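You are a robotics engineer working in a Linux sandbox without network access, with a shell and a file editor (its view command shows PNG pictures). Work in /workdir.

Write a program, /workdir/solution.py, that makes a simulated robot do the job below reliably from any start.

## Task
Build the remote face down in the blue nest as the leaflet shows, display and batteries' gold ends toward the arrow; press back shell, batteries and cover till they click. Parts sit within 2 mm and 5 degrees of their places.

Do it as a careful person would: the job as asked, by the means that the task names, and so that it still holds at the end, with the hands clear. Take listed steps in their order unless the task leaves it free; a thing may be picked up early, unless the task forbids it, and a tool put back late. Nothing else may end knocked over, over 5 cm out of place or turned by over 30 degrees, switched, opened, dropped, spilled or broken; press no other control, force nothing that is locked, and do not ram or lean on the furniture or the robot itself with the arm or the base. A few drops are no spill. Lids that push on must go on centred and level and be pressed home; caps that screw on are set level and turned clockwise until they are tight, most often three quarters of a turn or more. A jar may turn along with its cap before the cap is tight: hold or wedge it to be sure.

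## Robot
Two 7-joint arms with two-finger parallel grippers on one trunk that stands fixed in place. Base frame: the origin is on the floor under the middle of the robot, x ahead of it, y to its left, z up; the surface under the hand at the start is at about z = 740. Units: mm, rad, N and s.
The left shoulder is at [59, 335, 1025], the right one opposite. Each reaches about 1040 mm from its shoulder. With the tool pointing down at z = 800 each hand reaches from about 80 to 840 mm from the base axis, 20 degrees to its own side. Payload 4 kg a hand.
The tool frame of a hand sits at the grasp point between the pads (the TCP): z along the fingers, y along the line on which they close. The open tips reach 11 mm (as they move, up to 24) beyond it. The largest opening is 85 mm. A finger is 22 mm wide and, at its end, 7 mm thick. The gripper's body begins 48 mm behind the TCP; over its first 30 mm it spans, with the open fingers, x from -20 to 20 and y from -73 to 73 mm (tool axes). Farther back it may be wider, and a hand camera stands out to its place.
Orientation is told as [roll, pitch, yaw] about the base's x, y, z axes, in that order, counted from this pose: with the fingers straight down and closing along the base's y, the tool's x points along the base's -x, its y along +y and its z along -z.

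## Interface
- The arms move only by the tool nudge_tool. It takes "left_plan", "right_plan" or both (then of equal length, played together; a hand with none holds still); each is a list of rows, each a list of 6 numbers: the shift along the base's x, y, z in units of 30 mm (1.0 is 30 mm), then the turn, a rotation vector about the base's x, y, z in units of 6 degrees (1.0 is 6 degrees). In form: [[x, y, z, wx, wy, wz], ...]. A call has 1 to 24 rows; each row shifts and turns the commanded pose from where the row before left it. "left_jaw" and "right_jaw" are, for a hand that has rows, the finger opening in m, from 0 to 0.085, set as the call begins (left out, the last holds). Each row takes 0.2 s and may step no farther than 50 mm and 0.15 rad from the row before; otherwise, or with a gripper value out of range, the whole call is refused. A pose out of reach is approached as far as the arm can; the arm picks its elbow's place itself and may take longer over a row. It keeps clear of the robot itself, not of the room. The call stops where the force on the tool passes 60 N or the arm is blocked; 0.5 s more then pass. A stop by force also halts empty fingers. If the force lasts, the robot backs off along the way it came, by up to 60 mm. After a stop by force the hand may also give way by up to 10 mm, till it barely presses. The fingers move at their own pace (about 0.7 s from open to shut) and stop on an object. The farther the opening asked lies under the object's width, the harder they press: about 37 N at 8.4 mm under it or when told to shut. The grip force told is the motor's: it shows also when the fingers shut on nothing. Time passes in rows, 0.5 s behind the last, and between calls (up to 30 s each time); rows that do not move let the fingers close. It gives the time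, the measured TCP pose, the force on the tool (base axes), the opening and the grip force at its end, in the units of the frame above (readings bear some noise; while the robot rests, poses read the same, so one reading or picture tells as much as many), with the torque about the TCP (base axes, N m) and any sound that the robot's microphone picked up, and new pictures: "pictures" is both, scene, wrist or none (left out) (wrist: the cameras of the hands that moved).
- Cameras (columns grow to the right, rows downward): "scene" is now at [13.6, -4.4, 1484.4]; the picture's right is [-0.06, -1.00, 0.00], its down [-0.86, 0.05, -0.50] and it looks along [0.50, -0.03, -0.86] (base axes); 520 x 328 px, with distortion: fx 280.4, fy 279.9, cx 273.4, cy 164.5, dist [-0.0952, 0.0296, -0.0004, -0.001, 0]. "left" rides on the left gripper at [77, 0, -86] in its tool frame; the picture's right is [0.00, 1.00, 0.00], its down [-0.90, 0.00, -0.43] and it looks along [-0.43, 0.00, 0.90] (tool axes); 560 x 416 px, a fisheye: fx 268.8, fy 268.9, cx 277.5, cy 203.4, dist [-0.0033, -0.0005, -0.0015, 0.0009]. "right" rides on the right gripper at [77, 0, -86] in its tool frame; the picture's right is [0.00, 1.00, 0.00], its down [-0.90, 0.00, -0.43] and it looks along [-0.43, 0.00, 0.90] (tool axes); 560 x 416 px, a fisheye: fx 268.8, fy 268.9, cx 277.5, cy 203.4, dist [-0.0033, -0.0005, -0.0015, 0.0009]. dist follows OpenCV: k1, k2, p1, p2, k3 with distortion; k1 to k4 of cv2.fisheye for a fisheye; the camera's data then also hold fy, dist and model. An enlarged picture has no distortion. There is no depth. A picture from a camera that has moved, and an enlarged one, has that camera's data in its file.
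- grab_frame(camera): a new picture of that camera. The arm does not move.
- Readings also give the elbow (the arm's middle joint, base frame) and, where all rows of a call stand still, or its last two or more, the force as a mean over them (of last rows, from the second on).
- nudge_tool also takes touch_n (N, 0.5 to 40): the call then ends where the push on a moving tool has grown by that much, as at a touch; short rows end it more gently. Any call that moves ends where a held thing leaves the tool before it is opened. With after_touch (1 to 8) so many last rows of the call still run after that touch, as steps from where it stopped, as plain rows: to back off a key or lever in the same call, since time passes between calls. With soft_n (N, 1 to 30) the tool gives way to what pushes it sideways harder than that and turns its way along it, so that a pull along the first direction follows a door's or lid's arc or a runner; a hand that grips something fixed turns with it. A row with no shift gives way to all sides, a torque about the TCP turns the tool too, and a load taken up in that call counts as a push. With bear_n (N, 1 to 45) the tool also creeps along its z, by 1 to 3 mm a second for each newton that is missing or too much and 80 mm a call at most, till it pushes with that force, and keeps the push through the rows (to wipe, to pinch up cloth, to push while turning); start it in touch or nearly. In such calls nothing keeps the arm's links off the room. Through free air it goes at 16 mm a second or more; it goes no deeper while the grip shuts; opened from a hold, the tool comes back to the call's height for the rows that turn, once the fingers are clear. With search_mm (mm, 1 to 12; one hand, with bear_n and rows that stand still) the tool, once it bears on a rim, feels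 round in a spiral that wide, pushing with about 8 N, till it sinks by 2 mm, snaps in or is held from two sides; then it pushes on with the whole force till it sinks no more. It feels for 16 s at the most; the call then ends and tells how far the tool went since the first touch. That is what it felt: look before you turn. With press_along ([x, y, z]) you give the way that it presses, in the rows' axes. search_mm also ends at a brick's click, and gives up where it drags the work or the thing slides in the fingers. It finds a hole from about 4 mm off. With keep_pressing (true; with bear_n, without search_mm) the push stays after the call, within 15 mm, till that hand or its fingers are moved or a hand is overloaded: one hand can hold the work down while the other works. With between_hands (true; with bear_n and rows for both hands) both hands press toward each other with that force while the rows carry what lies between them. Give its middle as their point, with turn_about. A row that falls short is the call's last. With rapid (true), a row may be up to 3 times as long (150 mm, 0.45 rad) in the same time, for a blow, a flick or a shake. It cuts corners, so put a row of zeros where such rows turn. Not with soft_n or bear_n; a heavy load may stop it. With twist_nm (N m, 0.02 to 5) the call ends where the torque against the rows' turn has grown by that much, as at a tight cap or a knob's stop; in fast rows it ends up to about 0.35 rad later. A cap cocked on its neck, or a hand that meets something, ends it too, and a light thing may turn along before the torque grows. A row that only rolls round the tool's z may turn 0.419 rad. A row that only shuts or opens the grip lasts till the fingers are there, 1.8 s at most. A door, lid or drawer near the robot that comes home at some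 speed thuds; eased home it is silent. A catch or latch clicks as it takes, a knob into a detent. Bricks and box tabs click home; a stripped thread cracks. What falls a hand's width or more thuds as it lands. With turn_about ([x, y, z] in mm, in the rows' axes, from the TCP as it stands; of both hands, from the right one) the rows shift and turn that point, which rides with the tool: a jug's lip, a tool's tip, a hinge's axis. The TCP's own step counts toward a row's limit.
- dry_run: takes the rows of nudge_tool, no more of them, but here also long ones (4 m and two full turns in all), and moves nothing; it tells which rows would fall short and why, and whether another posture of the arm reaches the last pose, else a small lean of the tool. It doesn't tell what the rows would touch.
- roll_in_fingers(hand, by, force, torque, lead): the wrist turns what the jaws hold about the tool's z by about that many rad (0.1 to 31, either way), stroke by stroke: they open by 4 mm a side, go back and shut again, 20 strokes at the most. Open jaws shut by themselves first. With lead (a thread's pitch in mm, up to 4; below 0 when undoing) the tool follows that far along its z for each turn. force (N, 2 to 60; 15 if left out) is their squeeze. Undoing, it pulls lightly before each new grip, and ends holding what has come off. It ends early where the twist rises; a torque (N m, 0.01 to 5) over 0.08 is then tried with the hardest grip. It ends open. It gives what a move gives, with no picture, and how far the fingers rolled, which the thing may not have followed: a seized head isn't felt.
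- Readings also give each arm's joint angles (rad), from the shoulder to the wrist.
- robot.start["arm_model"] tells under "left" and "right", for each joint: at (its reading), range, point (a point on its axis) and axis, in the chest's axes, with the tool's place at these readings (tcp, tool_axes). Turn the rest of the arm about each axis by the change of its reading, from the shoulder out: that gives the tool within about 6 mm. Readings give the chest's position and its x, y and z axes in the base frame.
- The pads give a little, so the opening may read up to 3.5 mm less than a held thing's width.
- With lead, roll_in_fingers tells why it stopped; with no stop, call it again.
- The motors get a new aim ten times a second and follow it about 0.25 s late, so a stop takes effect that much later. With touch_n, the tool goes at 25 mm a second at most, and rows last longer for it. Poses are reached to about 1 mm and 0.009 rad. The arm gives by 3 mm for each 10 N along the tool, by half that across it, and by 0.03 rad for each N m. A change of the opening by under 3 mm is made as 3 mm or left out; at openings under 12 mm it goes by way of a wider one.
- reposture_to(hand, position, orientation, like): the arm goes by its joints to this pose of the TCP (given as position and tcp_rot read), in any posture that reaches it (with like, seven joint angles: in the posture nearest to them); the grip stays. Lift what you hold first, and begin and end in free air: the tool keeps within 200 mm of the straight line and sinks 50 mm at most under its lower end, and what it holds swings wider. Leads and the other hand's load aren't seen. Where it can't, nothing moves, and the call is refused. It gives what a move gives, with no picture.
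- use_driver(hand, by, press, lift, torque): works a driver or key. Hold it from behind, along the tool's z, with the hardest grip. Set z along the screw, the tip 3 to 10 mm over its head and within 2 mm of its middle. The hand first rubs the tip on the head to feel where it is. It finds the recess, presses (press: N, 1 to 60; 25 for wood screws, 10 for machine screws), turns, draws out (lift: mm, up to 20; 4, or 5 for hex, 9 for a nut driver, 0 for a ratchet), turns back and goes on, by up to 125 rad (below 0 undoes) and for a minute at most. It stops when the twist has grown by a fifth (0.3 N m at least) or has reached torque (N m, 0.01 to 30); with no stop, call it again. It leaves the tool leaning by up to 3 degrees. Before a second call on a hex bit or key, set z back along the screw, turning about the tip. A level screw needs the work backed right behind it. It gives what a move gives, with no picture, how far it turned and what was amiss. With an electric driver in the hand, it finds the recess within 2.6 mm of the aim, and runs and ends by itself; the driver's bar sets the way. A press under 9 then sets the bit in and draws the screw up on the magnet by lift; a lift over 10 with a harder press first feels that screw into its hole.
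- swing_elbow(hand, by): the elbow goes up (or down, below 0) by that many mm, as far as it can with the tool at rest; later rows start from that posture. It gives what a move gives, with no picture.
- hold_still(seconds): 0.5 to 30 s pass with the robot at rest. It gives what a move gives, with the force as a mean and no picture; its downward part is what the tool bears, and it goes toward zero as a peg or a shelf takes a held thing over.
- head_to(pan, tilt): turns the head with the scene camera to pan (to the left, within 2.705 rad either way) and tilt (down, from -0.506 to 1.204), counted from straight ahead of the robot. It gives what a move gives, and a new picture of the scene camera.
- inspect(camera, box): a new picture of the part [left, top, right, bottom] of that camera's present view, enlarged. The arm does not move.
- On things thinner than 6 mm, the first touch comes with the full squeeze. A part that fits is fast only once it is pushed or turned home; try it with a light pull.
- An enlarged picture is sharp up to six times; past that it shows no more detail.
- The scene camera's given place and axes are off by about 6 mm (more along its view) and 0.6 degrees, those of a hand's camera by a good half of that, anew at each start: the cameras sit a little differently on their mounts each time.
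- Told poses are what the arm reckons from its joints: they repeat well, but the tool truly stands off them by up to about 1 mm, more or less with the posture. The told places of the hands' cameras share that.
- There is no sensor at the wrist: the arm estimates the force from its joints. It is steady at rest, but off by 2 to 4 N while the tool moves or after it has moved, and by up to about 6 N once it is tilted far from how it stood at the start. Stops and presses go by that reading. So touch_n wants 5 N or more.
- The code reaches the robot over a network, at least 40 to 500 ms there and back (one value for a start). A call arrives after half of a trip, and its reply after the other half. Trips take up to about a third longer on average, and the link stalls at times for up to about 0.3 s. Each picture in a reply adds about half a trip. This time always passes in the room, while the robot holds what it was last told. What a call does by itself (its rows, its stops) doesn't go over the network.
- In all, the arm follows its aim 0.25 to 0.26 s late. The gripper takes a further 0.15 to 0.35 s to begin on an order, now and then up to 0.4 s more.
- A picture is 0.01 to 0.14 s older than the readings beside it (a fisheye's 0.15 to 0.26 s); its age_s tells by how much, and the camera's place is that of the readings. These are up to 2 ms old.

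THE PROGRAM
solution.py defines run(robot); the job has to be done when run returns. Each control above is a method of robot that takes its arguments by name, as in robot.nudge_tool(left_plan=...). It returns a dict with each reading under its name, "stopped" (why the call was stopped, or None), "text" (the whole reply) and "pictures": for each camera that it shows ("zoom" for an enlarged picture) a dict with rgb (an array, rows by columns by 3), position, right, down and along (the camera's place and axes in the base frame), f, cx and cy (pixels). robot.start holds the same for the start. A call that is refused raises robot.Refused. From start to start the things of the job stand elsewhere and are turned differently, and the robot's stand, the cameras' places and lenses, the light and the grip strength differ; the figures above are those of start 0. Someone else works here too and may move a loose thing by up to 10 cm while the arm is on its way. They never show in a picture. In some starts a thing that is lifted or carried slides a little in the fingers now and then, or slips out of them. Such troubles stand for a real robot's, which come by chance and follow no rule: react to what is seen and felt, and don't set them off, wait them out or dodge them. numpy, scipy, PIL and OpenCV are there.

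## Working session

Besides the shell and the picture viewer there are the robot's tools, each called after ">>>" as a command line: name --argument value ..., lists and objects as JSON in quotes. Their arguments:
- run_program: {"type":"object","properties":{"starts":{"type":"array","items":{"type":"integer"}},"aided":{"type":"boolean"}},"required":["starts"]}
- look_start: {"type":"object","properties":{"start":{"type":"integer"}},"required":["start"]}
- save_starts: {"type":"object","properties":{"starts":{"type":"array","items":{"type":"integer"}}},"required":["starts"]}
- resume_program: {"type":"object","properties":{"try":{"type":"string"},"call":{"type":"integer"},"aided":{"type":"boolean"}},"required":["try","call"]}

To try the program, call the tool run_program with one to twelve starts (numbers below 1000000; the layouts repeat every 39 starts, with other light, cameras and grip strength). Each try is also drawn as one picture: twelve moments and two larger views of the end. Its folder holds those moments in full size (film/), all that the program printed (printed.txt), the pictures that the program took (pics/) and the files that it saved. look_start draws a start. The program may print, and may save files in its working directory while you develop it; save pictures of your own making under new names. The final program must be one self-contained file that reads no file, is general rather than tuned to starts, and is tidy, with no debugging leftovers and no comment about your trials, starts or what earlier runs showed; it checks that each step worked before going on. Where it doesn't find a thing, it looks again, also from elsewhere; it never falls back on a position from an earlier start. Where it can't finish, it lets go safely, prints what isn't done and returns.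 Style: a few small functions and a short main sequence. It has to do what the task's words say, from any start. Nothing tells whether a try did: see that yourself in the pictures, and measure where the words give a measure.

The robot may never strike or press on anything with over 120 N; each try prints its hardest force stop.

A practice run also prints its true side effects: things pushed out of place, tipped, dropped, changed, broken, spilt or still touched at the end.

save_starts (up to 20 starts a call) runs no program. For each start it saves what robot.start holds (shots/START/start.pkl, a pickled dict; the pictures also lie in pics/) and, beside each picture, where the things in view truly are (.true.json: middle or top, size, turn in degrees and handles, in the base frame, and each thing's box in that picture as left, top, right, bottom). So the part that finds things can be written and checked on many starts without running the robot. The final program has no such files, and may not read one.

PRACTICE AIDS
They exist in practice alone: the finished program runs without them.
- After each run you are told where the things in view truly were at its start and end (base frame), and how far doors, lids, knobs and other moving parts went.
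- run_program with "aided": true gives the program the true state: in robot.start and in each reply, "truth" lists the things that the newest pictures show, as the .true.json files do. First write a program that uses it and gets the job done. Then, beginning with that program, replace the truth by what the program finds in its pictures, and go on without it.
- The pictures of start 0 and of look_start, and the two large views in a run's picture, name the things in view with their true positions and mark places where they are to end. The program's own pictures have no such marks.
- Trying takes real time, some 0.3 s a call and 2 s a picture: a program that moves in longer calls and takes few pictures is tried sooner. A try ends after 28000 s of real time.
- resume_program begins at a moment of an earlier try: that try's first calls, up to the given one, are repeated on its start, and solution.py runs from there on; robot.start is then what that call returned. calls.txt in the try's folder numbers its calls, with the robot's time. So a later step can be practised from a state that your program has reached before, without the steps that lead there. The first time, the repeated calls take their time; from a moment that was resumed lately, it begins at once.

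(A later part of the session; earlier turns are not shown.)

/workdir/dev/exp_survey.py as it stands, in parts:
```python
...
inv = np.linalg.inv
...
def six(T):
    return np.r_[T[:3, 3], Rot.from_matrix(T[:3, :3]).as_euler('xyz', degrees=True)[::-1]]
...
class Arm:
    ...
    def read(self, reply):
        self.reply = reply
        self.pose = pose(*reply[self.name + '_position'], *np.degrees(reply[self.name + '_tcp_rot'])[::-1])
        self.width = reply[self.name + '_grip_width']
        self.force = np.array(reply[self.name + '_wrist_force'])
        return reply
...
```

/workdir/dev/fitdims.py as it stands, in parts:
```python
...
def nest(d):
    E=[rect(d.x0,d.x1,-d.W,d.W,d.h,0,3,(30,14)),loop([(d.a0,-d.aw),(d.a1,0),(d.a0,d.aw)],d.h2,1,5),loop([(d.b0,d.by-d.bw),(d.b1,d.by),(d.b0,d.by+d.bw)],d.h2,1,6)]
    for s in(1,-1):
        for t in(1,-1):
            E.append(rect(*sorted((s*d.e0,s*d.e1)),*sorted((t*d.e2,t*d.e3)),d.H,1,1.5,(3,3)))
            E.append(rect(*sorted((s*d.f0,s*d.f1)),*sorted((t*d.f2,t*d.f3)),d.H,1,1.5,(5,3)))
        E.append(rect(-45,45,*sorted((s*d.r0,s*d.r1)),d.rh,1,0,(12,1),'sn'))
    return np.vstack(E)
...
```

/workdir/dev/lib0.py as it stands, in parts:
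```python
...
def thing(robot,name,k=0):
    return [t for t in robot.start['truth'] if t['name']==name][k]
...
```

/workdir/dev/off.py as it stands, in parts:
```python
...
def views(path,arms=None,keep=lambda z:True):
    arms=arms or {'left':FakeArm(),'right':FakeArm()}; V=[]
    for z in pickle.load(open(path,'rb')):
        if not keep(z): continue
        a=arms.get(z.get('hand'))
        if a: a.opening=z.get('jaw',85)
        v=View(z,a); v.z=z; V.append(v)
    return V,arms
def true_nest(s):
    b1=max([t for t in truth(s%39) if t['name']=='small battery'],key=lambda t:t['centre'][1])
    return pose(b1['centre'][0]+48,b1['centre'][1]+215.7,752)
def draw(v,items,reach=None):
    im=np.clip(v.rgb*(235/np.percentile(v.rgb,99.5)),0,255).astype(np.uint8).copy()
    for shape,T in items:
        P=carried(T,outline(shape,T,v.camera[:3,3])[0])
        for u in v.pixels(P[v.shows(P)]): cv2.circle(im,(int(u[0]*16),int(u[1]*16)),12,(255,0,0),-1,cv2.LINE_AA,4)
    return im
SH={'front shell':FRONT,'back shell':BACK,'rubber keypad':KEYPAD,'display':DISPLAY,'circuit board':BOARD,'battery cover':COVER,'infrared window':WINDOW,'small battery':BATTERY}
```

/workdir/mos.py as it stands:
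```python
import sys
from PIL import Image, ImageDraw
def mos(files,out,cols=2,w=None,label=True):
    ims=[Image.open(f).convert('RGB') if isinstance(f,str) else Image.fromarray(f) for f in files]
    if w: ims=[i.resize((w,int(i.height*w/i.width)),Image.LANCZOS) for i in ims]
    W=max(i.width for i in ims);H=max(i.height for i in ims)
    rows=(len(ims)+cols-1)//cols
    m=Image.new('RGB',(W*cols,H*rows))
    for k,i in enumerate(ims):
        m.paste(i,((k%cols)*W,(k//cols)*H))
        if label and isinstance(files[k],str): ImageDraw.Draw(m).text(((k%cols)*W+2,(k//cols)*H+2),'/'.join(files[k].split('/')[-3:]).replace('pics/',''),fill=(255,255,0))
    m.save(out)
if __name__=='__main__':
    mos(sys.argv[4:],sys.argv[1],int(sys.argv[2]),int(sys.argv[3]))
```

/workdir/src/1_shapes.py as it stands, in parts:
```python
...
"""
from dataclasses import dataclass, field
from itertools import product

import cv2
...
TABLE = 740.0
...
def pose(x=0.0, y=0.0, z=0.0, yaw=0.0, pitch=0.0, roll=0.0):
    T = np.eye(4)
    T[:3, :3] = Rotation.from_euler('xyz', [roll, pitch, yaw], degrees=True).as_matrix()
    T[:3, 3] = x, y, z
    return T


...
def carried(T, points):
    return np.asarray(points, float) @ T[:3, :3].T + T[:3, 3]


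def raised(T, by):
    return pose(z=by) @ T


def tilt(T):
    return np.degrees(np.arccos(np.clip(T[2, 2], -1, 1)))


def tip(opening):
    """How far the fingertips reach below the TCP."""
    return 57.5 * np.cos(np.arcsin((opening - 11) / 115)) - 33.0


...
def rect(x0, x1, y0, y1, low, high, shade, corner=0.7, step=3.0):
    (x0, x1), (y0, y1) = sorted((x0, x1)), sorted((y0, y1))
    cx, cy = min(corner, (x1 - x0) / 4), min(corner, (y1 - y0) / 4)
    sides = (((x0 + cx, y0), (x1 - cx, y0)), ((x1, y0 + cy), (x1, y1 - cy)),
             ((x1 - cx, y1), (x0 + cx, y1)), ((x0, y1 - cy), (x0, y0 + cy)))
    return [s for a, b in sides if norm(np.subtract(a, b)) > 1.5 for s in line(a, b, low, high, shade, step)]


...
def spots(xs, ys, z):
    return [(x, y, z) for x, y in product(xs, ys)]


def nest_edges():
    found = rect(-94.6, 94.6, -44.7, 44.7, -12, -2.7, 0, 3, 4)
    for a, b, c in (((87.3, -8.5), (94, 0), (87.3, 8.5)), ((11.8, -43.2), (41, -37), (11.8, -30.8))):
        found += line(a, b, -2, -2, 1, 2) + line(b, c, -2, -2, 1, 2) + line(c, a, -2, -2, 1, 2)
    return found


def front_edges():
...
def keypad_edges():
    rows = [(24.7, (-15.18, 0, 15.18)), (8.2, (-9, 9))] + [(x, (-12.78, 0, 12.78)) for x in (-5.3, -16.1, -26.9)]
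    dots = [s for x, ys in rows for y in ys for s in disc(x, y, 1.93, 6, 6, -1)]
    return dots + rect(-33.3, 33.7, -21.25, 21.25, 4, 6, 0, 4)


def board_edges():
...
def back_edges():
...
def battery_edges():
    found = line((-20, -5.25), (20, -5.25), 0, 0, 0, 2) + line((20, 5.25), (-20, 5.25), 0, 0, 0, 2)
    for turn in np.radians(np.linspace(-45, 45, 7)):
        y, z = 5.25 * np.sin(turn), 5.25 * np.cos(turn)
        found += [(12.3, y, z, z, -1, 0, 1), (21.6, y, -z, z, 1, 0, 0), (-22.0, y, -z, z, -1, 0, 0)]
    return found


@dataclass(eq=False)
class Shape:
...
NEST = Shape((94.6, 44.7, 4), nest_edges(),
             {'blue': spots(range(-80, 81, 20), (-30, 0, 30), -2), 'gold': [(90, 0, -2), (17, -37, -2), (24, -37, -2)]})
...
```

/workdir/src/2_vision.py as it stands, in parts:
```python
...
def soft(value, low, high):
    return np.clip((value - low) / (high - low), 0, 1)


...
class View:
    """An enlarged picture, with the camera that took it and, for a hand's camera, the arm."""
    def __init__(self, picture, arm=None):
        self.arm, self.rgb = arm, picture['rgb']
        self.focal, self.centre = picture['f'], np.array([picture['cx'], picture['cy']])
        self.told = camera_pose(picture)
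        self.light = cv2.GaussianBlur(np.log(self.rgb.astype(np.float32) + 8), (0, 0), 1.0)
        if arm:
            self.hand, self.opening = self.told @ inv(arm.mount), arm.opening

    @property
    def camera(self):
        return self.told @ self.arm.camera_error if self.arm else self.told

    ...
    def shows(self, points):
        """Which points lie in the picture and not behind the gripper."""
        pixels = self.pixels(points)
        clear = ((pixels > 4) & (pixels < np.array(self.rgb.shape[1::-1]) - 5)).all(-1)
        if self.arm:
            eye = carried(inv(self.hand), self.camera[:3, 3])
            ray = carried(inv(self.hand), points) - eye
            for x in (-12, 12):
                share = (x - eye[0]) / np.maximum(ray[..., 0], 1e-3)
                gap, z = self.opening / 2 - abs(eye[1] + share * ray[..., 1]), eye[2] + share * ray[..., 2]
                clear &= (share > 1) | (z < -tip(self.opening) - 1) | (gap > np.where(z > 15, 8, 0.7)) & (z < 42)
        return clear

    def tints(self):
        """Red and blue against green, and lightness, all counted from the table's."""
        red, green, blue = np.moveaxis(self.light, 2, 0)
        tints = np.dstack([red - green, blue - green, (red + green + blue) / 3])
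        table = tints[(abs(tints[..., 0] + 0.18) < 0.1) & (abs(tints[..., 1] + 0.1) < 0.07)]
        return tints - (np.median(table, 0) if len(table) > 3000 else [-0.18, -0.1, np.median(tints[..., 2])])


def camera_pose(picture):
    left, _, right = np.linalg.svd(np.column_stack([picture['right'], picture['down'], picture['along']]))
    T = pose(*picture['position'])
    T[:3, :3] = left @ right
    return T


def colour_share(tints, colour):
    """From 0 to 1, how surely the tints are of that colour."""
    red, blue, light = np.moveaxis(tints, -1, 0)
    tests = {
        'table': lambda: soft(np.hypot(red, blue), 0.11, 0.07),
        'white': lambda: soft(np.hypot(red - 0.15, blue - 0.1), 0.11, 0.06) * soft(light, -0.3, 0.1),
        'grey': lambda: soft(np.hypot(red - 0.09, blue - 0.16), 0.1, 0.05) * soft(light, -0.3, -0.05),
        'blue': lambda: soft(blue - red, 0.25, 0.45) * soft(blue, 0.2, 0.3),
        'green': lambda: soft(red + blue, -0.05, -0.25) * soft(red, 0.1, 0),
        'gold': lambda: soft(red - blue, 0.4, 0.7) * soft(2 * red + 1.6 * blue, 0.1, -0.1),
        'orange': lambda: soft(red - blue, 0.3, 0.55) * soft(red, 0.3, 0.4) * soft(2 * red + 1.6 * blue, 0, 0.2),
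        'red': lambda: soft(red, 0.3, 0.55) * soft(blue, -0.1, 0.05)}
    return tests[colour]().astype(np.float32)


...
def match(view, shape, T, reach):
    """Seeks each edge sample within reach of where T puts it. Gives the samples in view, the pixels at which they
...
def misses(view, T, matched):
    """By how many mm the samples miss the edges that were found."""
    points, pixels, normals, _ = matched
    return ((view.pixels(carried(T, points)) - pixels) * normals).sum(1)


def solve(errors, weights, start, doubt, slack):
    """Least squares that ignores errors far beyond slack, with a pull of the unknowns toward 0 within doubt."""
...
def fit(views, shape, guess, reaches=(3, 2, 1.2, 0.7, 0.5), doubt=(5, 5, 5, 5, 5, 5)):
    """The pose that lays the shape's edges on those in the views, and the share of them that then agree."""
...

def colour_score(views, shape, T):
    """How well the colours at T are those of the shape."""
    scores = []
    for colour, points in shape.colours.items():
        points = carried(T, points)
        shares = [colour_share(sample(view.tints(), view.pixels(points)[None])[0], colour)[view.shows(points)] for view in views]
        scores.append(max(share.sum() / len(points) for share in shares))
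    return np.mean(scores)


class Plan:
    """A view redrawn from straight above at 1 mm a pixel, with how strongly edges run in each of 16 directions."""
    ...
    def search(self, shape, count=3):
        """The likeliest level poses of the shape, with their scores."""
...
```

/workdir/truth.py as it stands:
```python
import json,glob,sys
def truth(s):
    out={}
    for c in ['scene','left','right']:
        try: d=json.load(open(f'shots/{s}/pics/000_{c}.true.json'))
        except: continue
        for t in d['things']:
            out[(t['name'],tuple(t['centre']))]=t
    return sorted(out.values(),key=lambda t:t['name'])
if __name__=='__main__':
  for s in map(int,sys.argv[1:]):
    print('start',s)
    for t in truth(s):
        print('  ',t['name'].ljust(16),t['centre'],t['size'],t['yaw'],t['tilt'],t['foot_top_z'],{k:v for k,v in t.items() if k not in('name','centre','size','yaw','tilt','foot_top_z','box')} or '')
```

View /tmp/m.png

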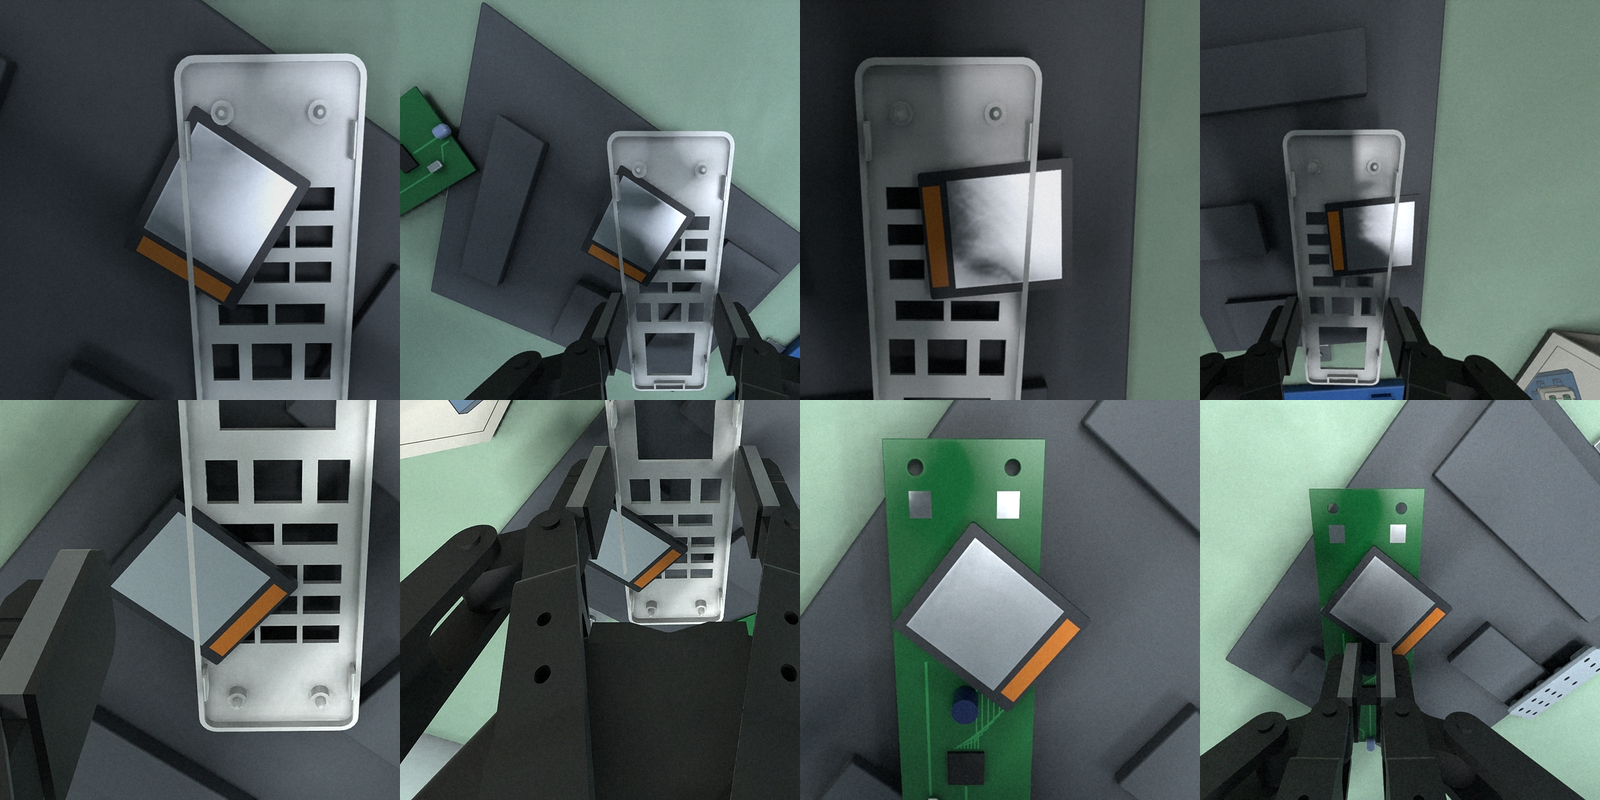

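```bash
cd /workdir && python - <<'E'
s=open('src/2_vision.py').read()
s=s.replace('''def colour_score(''','''def calibrate(arm, views, nest):
    """Finds how the hand's camera sits on its mount from several views of the nest. Gives the nest's pose."""
    x, seen = np.zeros(9), [fit([view], NEST, nest, (10, 6, 3, 1.5, 0.8), (9, 9, 5, 5, 1, 1))[0] for view in views]

    def errors(x):
        arm.camera_error = pose(*x[:6])
        return np.concatenate([misses(view, nest @ pose(x[6], x[7], 0, x[8]), matched) for view, matched in zip(views, matches)])
    for reach in (0.8, 1.5, 0.8, 0.5):
        matches = [match(view, NEST, T, reach) for view, T in zip(views, seen)]
        x = solve(errors, np.concatenate([matched[3] for matched in matches]), x, (4, 4, 4, 0.5, 0.5, 0.5, 20, 20, 9), reach)
        errors(x)
        seen = [nest @ pose(x[6], x[7], 0, x[8])] * len(views)
    return seen[0]


def colour_score(''')
open('src/2_vision.py','w').write(s)
E
cat > /tmp/t2.py <<'E'
exec(open('/workdir/dev/off.py').read())
V,arms=views('runs/007_start0/log.pkl')
N=true_nest(0)
for h,a in arms.items():
    W=[v for v in V if v.arm is a and v.z['tag']=='nest']
    print(h,[ (six(v.hand)[:4]-[*N[:3,3],0]).round().tolist() for v in W])
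    for sub in (W,W[:3],W[3:],W[::2]):
        a.camera_error=np.eye(4); t=time.time()
        T=calibrate(a,sub,N@pose(3,-2,0,1)); print(h,six(a.camera_error),six(T),round(time.time()-t,1),[round(fit([v],NEST,T,(.5,),(.01,)*6)[1],2) for v in W])
    K=[v for v in V if v.arm is a and v.z['tag']=='key']
    a.camera_error=np.eye(4);T=calibrate(a,W,N)
    P,q=fit(K,KEYPAD,pose(466,88,740,-90)); print('key',six(P),q)
    for v in K[:6]: print('   ',six(fit([v],KEYPAD,P@pose(1,1,1,2))[0]))
mos([draw(v,[(NEST,T)]) for v in W[:4]],'/tmp/m.png',4,400)
E
python /tmp/t2.py
```

```text
left [[-1.0, -49.0, 130.0, -90.0], [-39.0, -9.0, 130.0, 180.0], [-0.0, 29.0, 131.0, 90.0], [1.0, -64.0, 103.0, 90.0], [39.0, -9.0, 131.0, 0.0], [-54.0, -10.0, 102.0, -0.0]]
left [-1.35  2.02  5.71  0.01 -0.08 -0.05] [674.76  60.07 752.     0.11   0.     0.  ] 0.1 [np.float64(0.98), np.float64(0.99), np.float64(0.95), np.float64(0.8), np.float64(0.96), np.float64(0.92)]
left [-0.76  1.9   5.61 -0.07 -0.17 -0.1 ] [674.68  59.97 752.     0.16   0.     0.  ] 0.0 [np.float64(0.99), np.float64(1.0), np.float64(0.95), np.float64(0.76), np.float64(0.76), np.float64(0.78)]
left [-1.55  1.1   5.78 -0.12 -0.11 -0.23] [674.83  59.8  752.     0.22   0.     0.  ] 0.0 [np.float64(0.63), np.float64(0.35), np.float64(0.84), np.float64(0.83), np.float64(0.99), np.float64(0.95)]
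left [-2.15  2.73  5.9   0.13  0.06  0.13] [674.71  60.02 752.     0.07   0.     0.  ] 0.0 [np.float64(0.98), np.float64(0.98), np.float64(0.96), np.float64(0.69), np.float64(0.98), np.float64(0.93)]
key [465.76  88.16 740.16 -89.97   0.01  -0.02] 0.9450293498482238
    [465.82  88.01 740.37 -89.94   0.1    0.2 ]
    [465.8   88.33 740.16 -89.94   0.08   0.18]
    [465.57  87.93 740.14 -89.91   0.11   0.27]
    [465.51  88.18 740.31 -89.9    0.14   0.26]
    [465.99  88.28 740.07 -89.95   0.11   0.33]
    [465.66  87.98 740.56 -89.97  -0.09  -0.17]
right [[-33.0, 35.0, 121.0, 90.0], [-39.0, -10.0, 131.0, 180.0], [-1.0, -48.0, 129.0, -90.0], [-3.0, -8.0, 117.0, -90.0], [1.0, -9.0, 118.0, -79.0], [-55.0, -10.0, 103.0, 1.0]]
right [ 3.07  5.16  1.49 -0.1  -0.1   0.46] [675.15  59.91 752.    -0.18   0.     0.  ] 0.1 [np.float64(0.96), np.float64(0.99), np.float64(0.93), np.float64(0.91), np.float64(0.88), np.float64(0.84)]
right [ 2.46  4.45  1.25 -0.12  0.05  0.25] [675.03  59.99 752.    -0.1    0.     0.  ] 0.0 [np.float64(0.94), np.float64(0.98), np.float64(0.99), np.float64(0.81), np.float64(0.74), np.float64(0.64)]
right [ 5.08 -1.57 -0.22 -0.45 -0.12 -0.74] [676.68  62.01 752.     0.14   0.     0.  ] 0.0 [np.float64(0.14), np.float64(0.32), np.float64(0.88), np.float64(0.98), np.float64(0.95), np.float64(0.72)]
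right [ 3.85  3.76  1.37 -0.04 -0.29  0.08] [675.14  59.88 752.    -0.29   0.     0.  ] 0.0 [np.float64(0.96), np.float64(0.84), np.float64(0.99), np.float64(0.89), np.float64(0.86), np.float64(0.65)]
key [465.9   87.91 740.59 -90.15   0.19  -0.09] 0.9128267627753699
    [467.56  88.07 740.23 -90.2    0.19  -0.06]
    [465.99  88.07 740.37 -90.17   0.07  -0.15]
    [466.41  87.64 739.67 -90.18   0.15  -0.07]
    [466.06  88.02 740.31 -90.13   0.15   0.  ]
    [466.19  88.33 740.15 -90.08   0.04  -0.14]
    [465.56  87.59 740.1  -90.17   0.43   0.06]
```

```bash
cd /workdir && python - <<'E'
s=open('src/2_vision.py').read()
s=s.replace('''    def tints(self):''','''    @cached_property
    def tints(self):''').replace('view.tints()','view.tints')
s+='''

def candidates(plans, shape):
    """Poses at which the plans' views may show the shape, with their scores, the best first."""
    views, found = [plan.view for plan in plans], []
    hits = sorted(((score, T, plan.view) for plan in plans for score, T in plan.search(shape)), key=lambda hit: -hit[0])
    for _, T, view in hits[:12]:
        ray = T[:3, 3] - view.camera[:3, 3]
        near = [v for v in views if v.shows(carried(T, shape.edges[:, :3])).mean() > 0.5] or [view]
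        guesses = [pose(*ray * (TABLE + height - T[2, 3]) / ray[2]) @ T for height in (1, 7, 13, 19)]
        T, agreement = max((fit(near, shape, guess, (4, 3, 2, 1.2, 0.7), (5, 5, 4, 8, 12, 12)) for guess in guesses), key=lambda f: f[1])
        if TABLE - 6 < T[2, 3] < TABLE + 42 and tilt(T) < 40:
            found.append((agreement * (1 + colour_score(near, shape, T)) / 2, T))
    return sorted(found, key=lambda f: -f[0])
'''
open('src/2_vision.py','w').write(s)
s=open('src/1_shapes.py').read()
s=s.replace('from dataclasses import dataclass, field\n','from dataclasses import dataclass, field\nfrom functools import cached_property\n')
open('src/1_shapes.py','w').write(s)
E
cat > /tmp/t3.py <<'E'
exec(open('/workdir/dev/off.py').read())
F=sorted(glob.glob('runs/02[01]_start*/log.pkl'))
for f in F[int(sys.argv[1]):int(sys.argv[2])]:
    s=int(f.split('start')[1].split('/')[0]); V,arms=views(f); N=true_nest(s)
    for h,a in arms.items():
        W=[v for v in V[1:] if v.arm is a and v.shows(carried(N,NEST.edges[:,:3])).mean()>.5]
        x=np.zeros(6); seen=[fit([v],NEST,N,(10,6,3,1.5,.8),(9,9,5,5,1,1))[0] for v in W]
        M=[match(v,NEST,T,1) for v,T in zip(W,seen)]
        def err(x):
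            a.camera_error=pose(*x); return np.concatenate([misses(v,N,m) for v,m in zip(W,M)])
        x=solve(err,np.concatenate([m[3] for m in M]),x,(4,4,4,.4,.4,.4),.8); err(x)
    t0=time.time()
    ok=lambda p:(abs(p[...,0]-N[0,3])<390)&(abs(p[...,1]-N[1,3])<600)
    PL=[Plan(v,ok) for v in V[1:]]
    TT={(t['name'],tuple(t['centre'])):t for v in V for t in v.z['truth']}
    print(s,s%39)
    for name,sh in list(SH.items()):
        t1=time.time()
        C=candidates(PL,sh)
        tt=[t for t in TT.values() if t['name']==name]
        def good(T): return any(norm(T[:2,3]-t['centre'][:2])<6 and abs((six(T)[3]-t['yaw']-90+(90 if sh.twin else 180))%(180 if sh.twin else 360)-(90 if sh.twin else 180))<6 for t in tt)
        g=[(sc,T) for sc,T in C if good(T)]; b=[(sc,T) for sc,T in C if not good(T)]
        print('  ',name[:8].ljust(8),f'{time.time()-t1:.0f}s', (f'{g[0][0]:.2f} T{tilt(g[0][1]):.0f}/{tt[0]["tilt"]} z{g[0][1][2,3]-740:.1f}' if g else 'NONE'),'| false',(f'{b[0][0]:.2f} {(six(b[0][1])[:4]-[*N[:2,3],740,0]).round()}' if b else '') , '<<<' if not g or b and b[0][0]>g[0][0]-.1 else '')
E
(python /tmp/t3.py 0 3 > /tmp/a.txt &  python /tmp/t3.py 3 6 > /tmp/b.txt; wait); cat /tmp/a.txt /tmp/b.txt
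```

```text
44 5
   front sh 2s 0.78 T1/0 z1.9 | false 0.41 [-56. 422.   3. 172.] 
   back she 2s 0.39 T3/0 z0.4 | false 0.29 [-182.   13.    2.  113.] 
   rubber k 1s 0.75 T0/0 z13.1 | false 0.40 [ 16.  -7.  14. -53.] 
   display  1s 0.42 T1/0 z13.2 | false 0.33 [ 47. 216.  13.  -7.] <<<
   circuit  1s 0.70 T7/8 z11.6 | false 0.47 [-54. 241.  11. 150.] 
   battery  1s 0.54 T11/8 z10.6 | false 0.83 [-40. 421.   0. 173.] <<<
   infrared 1s 0.72 T23/0 z4.1 | false 0.57 [  18. -269.   12.  176.] 
   small ba 1s 0.58 T3/10 z16.9 | false 0.52 [207. 491.   7. -89.] <<<
76 37
   front sh 2s 0.58 T1/0 z13.0 | false 0.29 [-52. 154.  13.  88.] 
   back she 2s 0.46 T1/0 z3.7 | false 0.31 [-53. 153.   8.  88.] 
   rubber k 1s 0.57 T3/0 z1.0 | false 0.35 [-164.   -7.    1.  -68.] 
   display  1s 0.43 T3/0 z12.3 | false 0.34 [ 44. 220.  11.   3.] <<<
   circuit  1s 0.82 T2/0 z0.6 | false 0.66 [ -15.  421.   -1. -177.] 
   battery  1s 0.67 T15/13 z10.2 | false 0.58 [-52. 159.  12.  87.] <<<
   infrared 1s 0.59 T27/0 z3.9 | false 0.42 [233. 117.   3.  28.] 
   small ba 1s 0.52 T13/10 z12.9 | false 0.44 [205. 445.  17.  80.] <<<
39 0
   front sh 2s 0.56 T2/0 z13.5 | false 0.31 [ 28. 182.  15.  32.] 
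   back she 3s 0.48 T1/0 z3.2 | false 0.34 [ -15. -141.    3.    5.] 
   rubber k 1s 0.55 T3/0 z0.2 | false 0.32 [-208.   18.   -3.  -90.] 
   display  1s 0.44 T4/1 z11.9 | false 0.33 [ 53. 210.   1.   6.] 
   circuit  1s 0.77 T4/3 z4.3 | false 0.49 [-32. 374.   3. -35.] 
   battery  1s 0.84 T7/0 z2.6 | false 0.62 [ -45. -143.   10. -175.] 
   infrared 1s 0.64 T23/0 z-0.9 | false 0.40 [197.  86.  16.  30.] 
   small ba 1s 0.64 T12/10 z13.2 | false 0.36 [ -47. -212.   14.  -12.] 
40 1
   front sh 2s 0.74 T2/0 z11.5 | false 0.41 [ -26.  153.   12. -177.] 
   back she 2s 0.50 T1/0 z4.4 | false 0.34 [ -17. -135.    4.    0.] 
   rubber k 1s 0.84 T3/3 z12.7 | false 0.44 [  0.  11.  13. -54.] 
   display  1s 0.50 T2/0 z11.8 | false 0.25 [  15.  215.    8. -179.] 
   circuit  1s 0.72 T1/0 z-1.1 | false 0.50 [-128.  -20.   -1.  -78.] 
   battery  1s 0.63 T9/4 z4.5 | false 0.71 [-33. 153.  11.   2.] <<<
   infrared 1s 0.58 T4/0 z5.9 | false 0.72 [320.  81.  19.  58.] <<<
   small ba 1s 0.57 T3/10 z18.2 | false 0.40 [ -48. -292.   14.   10.] 
41 2
   front sh 2s 0.68 T2/0 z0.7 | false 0.29 [-147.  110.    3.  106.] 
   back she 2s 0.65 T2/2 z1.7 | false 0.35 [-142. -117.    2.    8.] 
   rubber k 1s 0.94 T1/0 z1.2 | false 0.49 [ 64. 393.   1.   9.] 
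   display  1s 0.36 T4/0 z13.0 | false 0.25 [  16.  208.    6. -175.] 
   circuit  1s 0.59 T2/1 z5.3 | false 0.45 [  34.   76.    4. -177.] 
   battery  1s 0.81 T7/0 z1.5 | false 0.64 [-203. -126.   13.    8.] 
   infrared 1s 0.74 T1/0 z4.8 | false 0.43 [333.  49.  -4. 108.] 
   small ba 1s 0.68 T1/10 z17.1 | false 0.22 [ -47. -282.   19.  -27.] 
42 3
   front sh 2s 0.60 T0/0 z12.6 | false 0.29 [-37. 148.  13. -53.] 
   back she 2s 0.55 T1/2 z2.5 | false 0.35 [-142.  -71.    3.  -17.] 
   rubber k 1s 0.69 T1/0 z0.2 | false 0.38 [-151.  113.    0.   84.] 
   display  1s 0.43 T2/0 z12.0 | false 0.21 [  19.  211.    6. -174.] 
   circuit  1s 0.57 T2/0 z4.1 | false 0.39 [-75. 321.   6.  41.] 
   battery  1s 0.65 T7/0 z1.8 | false 0.77 [-171.  -61.    6.  163.] <<<
   infrared 1s 0.74 T7/0 z2.6 | false 0.52 [318. 158.   2. 133.] 
   small ba 1s 0.56 T6/10 z14.9 | false 0.28 [186. 482.  21.  68.] 
```

```bash
cd /workdir && python - <<'E'
s=open('src/1_shapes.py').read()
a=s.index('@dataclass(eq=False)')
s=s[:a]+'''def both_sides(*boxes):
    return [box for x0, x1, y0, y1, top in boxes for box in ((x0, x1, y0, y1, top), (x0, x1, -y1, -y0, top))]


def across(width, xs, y=0.0, yaws=(0, 180)):
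    return [(x, y, yaw, width) for x, yaw in product(xs, yaws)]


@dataclass(eq=False)
class Shape:
    """size: half length, half width, height. colours: points on it by the colour that they have.
    grips: x, y, yaw and width. hold: from the best to the highest level of the fingertips in a grip.
    boxes: its bulk, each from x to x, from y to y and up to a top. sway: how far from level it is likely to lie.
    twin: it looks and fits the same after half a turn. rolls: it is a cylinder about x, with its origin on the axis."""
    size: tuple
    edges: list
    colours: dict = field(default_factory=dict)
    grips: list = ()
    hold: tuple = (0, 0)
    boxes: list = ()
    sway: float = 10.0
    twin: bool = False
    rolls: bool = False

    def __post_init__(self):
        length, width, height = self.size
        self.edges = np.array(self.edges, float)
        self.boxes = np.array(self.boxes or [(-length, length, -width, width, height)], float)
        self.underside = np.array(spots(*(np.linspace(-half, half, 3 + int(half / 2)) for half in (length, width)),
                                        -height if self.rolls else 0))


NEST = Shape(
    (94.6, 44.7, 4), nest_edges(),
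    {'blue': spots(range(-80, 81, 20), (-30, 0, 30), -2), 'gold': [(90, 0, -2), (17, -37, -2), (24, -37, -2)]},
    boxes=both_sides((-94.6, 94.6, 0, 44.7, -2), (-73, 73, 21.6, 25.2, 0), (78, 85.6, 10.7, 19.2, 4),
                     (-85.6, -78, 10.7, 19.2, 4), (49, 66.8, 26.8, 34.4, 4), (-66.8, -49, 26.8, 34.4, 4)))
FRONT = Shape(
    (76.55, 25.3, 4.6), front_edges(), {'white': spots((-70, -62, -54, 22, 70), (-17, 0, 17), 2) + spots((35, 55), (-20, 20), 2)},
    across(50.6, (0, -12, 12, -24, 24, -36, 36, -55, 55)), (0.3, 1.1),
    both_sides((-76.5, 76.5, 0, 25.3, 2), (-76.5, 76.5, 23.6, 25.3, 4.6), (-76.5, -74.8, 0, 25.3, 4.6), (69, 76.5, 0, 25.3, 4.6),
               (44, 54, 21.7, 23.6, 8.4), (-61, -51, 21.7, 23.6, 8.4), (-66, -60.5, 10, 16, 8.4)))
RIM = Shape(FRONT.size, rect(-76.55, 76.55, -25.3, 25.3, 0, 4.6, 1, 6, 2))
DISPLAY = Shape(
    (22, 19, 4.5), rect(-22, 22, -19, 19, 2, 4.5, 0, 2) + rect(-13, 20.1, -16, 16, 4.5, 4.5, 0, 1, 2)
    + rect(-20.1, -15, -15, 15, 4.5, 4.5, 1, 0.7, 2), {'orange': spots([-17.5], range(-12, 13, 4), 4.5)},
    across(38, (-14, -10, 0, 10)) + across(44, [0], 0, (90, -90)), (0.3, 1.3))
KEYPAD = Shape(
    (33.5, 21.25, 6), keypad_edges(), {'grey': spots((-21.5, -10.7, 1.5, 16), (-16, -6, 6, 16), 6)},
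    across(42.5, (0, -10, 10, -20, 20)) + [grip for y in (0, -10, 10) for grip in across(67, [0], y, (90, -90))], (0.7, 2.3))
WINDOW = Shape(
    (2, 9, 11), rect(-2, 2, -9, 9, 0, 10.7, 0, 1, 1), {'red': spots([0], range(-6, 7, 3), 7)},
    across(18, [0]), (4, 6.5), sway=1.5, twin=True)
FALLEN_WINDOW = Shape(
    (5.5, 9, 4), rect(-5.5, 5.5, -9, 9, 0, 3.7, 0, 1, 1), {'red': spots((-3, 3), (-6, 0, 6), 3)},
    across(18, [0]), (0.2, 0.8), sway=1.5, twin=True)
BOARD = Shape(
    (69.5, 21.45, 1.2), board_edges(), {'green': spots((-42, -28, -14, 16, 44, 58), (-16, 8, 16), 1.2)},
    across(8, [4.56], 0, range(0, 360, 20)), (4.5, 7.5),
    [(-69.5, 69, -21.45, 21.45, 1.2), (0.5, 8.6, -4, 4, 12.1), (23.5, 35.7, -6, 6, 2.7)])
BACK = Shape(
    (76.5, 25.3, 16.8), back_edges(), {'white': spots((-3, 6, 55, 68), (-16, 0, 16), 16.8) + spots((-72, -55, -40, -18), [0], 10.6)},
    across(50.6, (6, -6, 18, -18, 30, -30)), (3, 6.5), [(-76.5, 76.5, -25.3, 25.3, 10.6), (-12.8, 76.5, -25.3, 25.3, 16.8)])
BATTERY = Shape(
    (22.25, 5.25, 5.25), battery_edges(), {'gold': spots((15, 19), [0], 2), 'green': spots((-16, -4, 8), [0], 2)},
    across(10.5, (0, -6, 6, -12, 12)), (-3, -1.2), sway=2, rolls=True)
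COVER = Shape(
    (31.3, 25.05, 6.2), rect(-31.3, 31.3, -25.05, 25.05, 0, 5.6, 1, 6, 2),
    {'white': spots((-25, -8, 8, 25), (-19, 0, 19), 6.2), 'other': spots((-38, 38), (-15, 0, 15), 3) + spots((-20, 0, 20), (-32, 32), 3)},
    across(50.1, (0, -10, 10, -18, 18)) + [grip for y in (0, -12, 12) for grip in across(62.6, [0], y, (90, -90))], (0.5, 2.3),
    twin=True)

# What is fixed round the nest, in its frame: table, trays, screw tabs, battery cradles, rests, bin and walls.
FIXTURES = np.array(
    [*NEST.boxes, (-900, 900, -900, 900, -12)]
    + both_sides((-92.5, 92.5, 104, 329, -8), (-11, 11, 45, 67, -7), (-11, 11, 82, 104, -7), (-11, 11, 329, 351, -7))
    + [(-54, -42, y + side - 1.5, y + side + 1.5, 2.5) for y in (-215, -290) for side in (-7.5, 7.5)]
    + [(-65.5, 65.5, 111, 159, 0), (-80, -20, 197, 233, 0), (33, 67, 202, 228, 0), (-55, 55, 281, 307, 0),
       (24.5, 75.5, -240, -190, 0), (44, 56, -298.5, -285.5, 0), (155, 400, 380, 560, 125)]
    + both_sides((-900, 900, 590, 900, 900)))
'''
open('src/1_shapes.py','w').write(s)

s=open('src/2_vision.py').read()
s=s.replace('''        if arm:
            self.hand, self.opening = self.told @ inv(arm.mount), arm.opening
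''','''        self.clear = np.pad(np.ones(np.subtract(self.rgb.shape[:2], 10), np.uint8), 5)
        if arm:
            self.hand, self.opening = arm.pose, arm.opening
''')
s=s.replace('''        """Which points lie in the picture and not behind the gripper."""
        pixels = self.pixels(points)
        clear = ((pixels > 4) & (pixels < np.array(self.rgb.shape[1::-1]) - 5)).all(-1)
''','''        """Which points lie in the picture and not behind the gripper or a blanked thing."""
        column, row = np.moveaxis(self.pixels(points).clip(0, np.array(self.clear.shape[::-1]) - 1).astype(int), -1, 0)
        clear = self.clear[row, column] > 0
''')
s=s.replace('''    @cached_property''','''    def blank(self, shape, T):
        """Leaves out what lies behind a thing from now on."""
        length, width, height = np.add(shape.size, 1)
        corners = product((-length, length), (-width, width), (shape.underside[0, 2], height))
        cv2.fillConvexPoly(self.clear, cv2.convexHull(self.pixels(carried(T, list(corners))).astype(np.int32)), 0)

    @cached_property''')
s=s.replace("""        'table': lambda: soft(np.hypot(red, blue), 0.11, 0.07),
""","""        'other': lambda: 1 - tests['white'](),
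""")
s=s.replace("    return np.mean(scores)\n","    return np.prod(scores)\n")
s=s.replace("(5, 5, 4, 8, 12, 12)) for guess","(5, 5, 4, 8, shape.sway, shape.sway)) for guess")
s=s.replace("agreement * (1 + colour_score(near, shape, T)) / 2","agreement * (0.3 + 0.7 * colour_score(near, shape, T))")
open('src/2_vision.py','w').write(s)

s=open('dev/off.py').read()
s=s.replace("if a: a.opening=z.get('jaw',85)","if a: a.opening=z.get('jaw',85); a.pose=camera_pose(z)@inv(MOUNT)")
open('dev/off.py','w').write(s)
E
cat > src/3_arm.py <<'E'


# ---------------------------------------------------------------- the arms

CRUISE = TABLE + 84     # of the TCP: what hangs from the fingers then clears all parts
MOUNT = pose(-77, 0, 86, 90, 0, 154.5)
BULK = np.array(spots((-20, 20), (-73, 0, 73), 48) + spots((-100, -55), (-28, 28), 68) + spots((-100, -55), (-28, 28), 105)
                + [point for z in (90, 150, 310) for point in spots((-42, 42), (-42, 42), z)], float)


class Setback(Exception):
    """A step did not work; it may after another look."""


def fingertips(width, opening):
    """Points on the ends of the fingers as they shut from an opening to a width; first one finger's, then the other's."""
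    profile = [(-11, 14), (-11, 3), (-10, 0.8), (-8, 0), (-4, 0), (0, 0), (4, 0), (8, 0), (10, 0.8), (11, 3), (11, 14)]
    ys = np.linspace(width / 2 + 0.5, opening / 2 + 7, 4)
    return np.array([(x, side * y, z - tip(width)) for side in (1, -1) for y in ys for x, z in profile])


def sunk(points, T, boxes, margin=1.0):
    """How far the points would have to rise to clear the boxes of a thing at T; below 0 if they are clear."""
    x, y, z = carried(inv(T), points).T[:, :, None]
    x0, x1, y0, y1, top = boxes.T
    return np.where((x > x0 - margin) & (x < x1 + margin) & (y > y0 - margin) & (y < y1 + margin), top - z, -999).max()


def cruising(T):
    return raised(T, max(0.0, CRUISE - T[2, 3]))


class Arm:
    """One arm with its camera. aim is the pose that it was last told to take."""

    def __init__(self, robot, name):
        self.robot, self.name, self.side = robot, name, 1 if name == 'left' else -1
        self.shoulder = np.array([60.0, 330.0 * self.side, 1025.0])
        self.lens, self.camera_error, self.holding = robot.start['pictures'][name], np.eye(4), False
        self.read(robot.start)
        self.aim = self.pose

    def read(self, reply):
        self.pose = pose(*reply[self.name + '_position'], *np.degrees(reply[self.name + '_tcp_rot'])[::-1])
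        self.opening = reply[self.name + '_grip_width']
        return reply

    def wrist(self, T):
        return carried(T, [0, 0, 309.5]) - self.shoulder

    def twist(self, T):
        """The wrist's bearing from the shoulder, and the hand's turn from there within the last joint's range."""
        x, y, _ = self.wrist(T)
        bearing = np.degrees(np.arctan2(y, x))
        return bearing, (self.side * (six(T)[3] - bearing) + 18) % 360 - 18

    def reaches(self, T):
        return 300 < norm(self.wrist(T)) and norm(self.wrist(cruising(T))) < 724 and 10 < self.twist(T)[1] < 315

    def unwound(self, T):
        bearing, turn = self.twist(T)
        return np.r_[T[:3, 3], bearing + self.side * turn, six(T)[4:]]

    def unfold(self):
        """Takes a ready posture with the elbow up, from whatever posture the arm is in."""
        self.read(self.robot.reposture_to(hand=self.name, position=[400, 270 * self.side, 1020], orientation=[0, 0, 0.17 * self.side],
                                          like=[-0.2, 0.25, -0.6, 1.8, 0.15, 1.2, 2.5]))
        self.aim = self.pose

    def rows(self, goals, step):
        rows = []
        for here, there in zip([self.aim, *goals], goals):
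            start = self.unwound(here)
            way = self.unwound(there) - start
            count = int(np.ceil(max(norm(way[:3]) / step, abs(way[3:]).sum() / 7.5, 0.1)))
            poses = [pose(*start + np.round(way * i / count, 1)) for i in range(count + 1)]
            rows += [[*(b[:3, 3] - a[:3, 3]) / 30, *Rotation.from_matrix(b[:3, :3] @ a[:3, :3].T).as_rotvec(degrees=True) / 6]
                     for a, b in zip(poses, poses[1:])]
        return rows

    def move(self, *goals, opening=None, step=40.0, rest=0, **settings):
        """Goes through the goals in straight lines. Gives the last reply."""
        rows = self.rows(goals, step) + [[0.0] * 6] * rest
        if opening is not None:
            settings[self.name + '_jaw'] = float(np.clip(opening, 0, 85)) / 1000
        for first in range(0, len(rows), 24):
            reply = self.read(self.robot.nudge_tool(**{self.name + '_plan': rows[first:first + 24]}, **settings))
            if reply['stopped']:
                break
        aim = goals[-1] if goals else self.aim
        off = six(inv(aim) @ self.pose)
        strayed = norm(off[:3]) > 4 or norm(off[3:]) > 2
        self.aim = self.pose if reply['stopped'] or strayed else aim @ pose(*off / 2)
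        if 'touch_n' not in settings and 'bear_n' not in settings and (reply['stopped'] or norm(off[:3]) > 15):
            raise Setback(f'the {self.name} arm did not get through: {reply["stopped"]}')
        return reply

    def look(self, target, size):
        """An enlarged picture of a patch round the target."""
        x, y, z = carried(inv(self.pose @ MOUNT), target)
        aside = max(np.hypot(x, y), 1e-6)
        middle = np.array([self.lens['cx'], self.lens['cy']]) + self.lens['f'] * np.arctan2(aside, z) * np.array([x, y]) / aside
        half = np.clip(self.lens['f'] * np.arctan(size / 2 / np.hypot(aside, z)), 47, 165)
        middle = np.clip(middle, half, np.array(self.lens['rgb'].shape[1::-1]) - half)
        reply = self.read(self.robot.inspect(camera=self.name, box=[int(v) for v in (*middle - half, *middle + half)]))
        return View(reply['pictures']['zoom'], self)
E
python - <<'E'
exec(open('/workdir/dev/off.py').read())
print(MOUNT, pose(-77, 0, 86, 90, 0, 154.5))
E
```

```text
[[  0.     0.9    0.43 -77.  ]
 [  1.     0.     0.     0.  ]
 [  0.     0.43  -0.9   86.  ]
 [  0.     0.     0.     1.  ]] [[  0.     0.9    0.43 -77.  ]
 [  1.    -0.    -0.     0.  ]
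 [  0.     0.43  -0.9   86.  ]
 [  0.     0.     0.     1.  ]]
```

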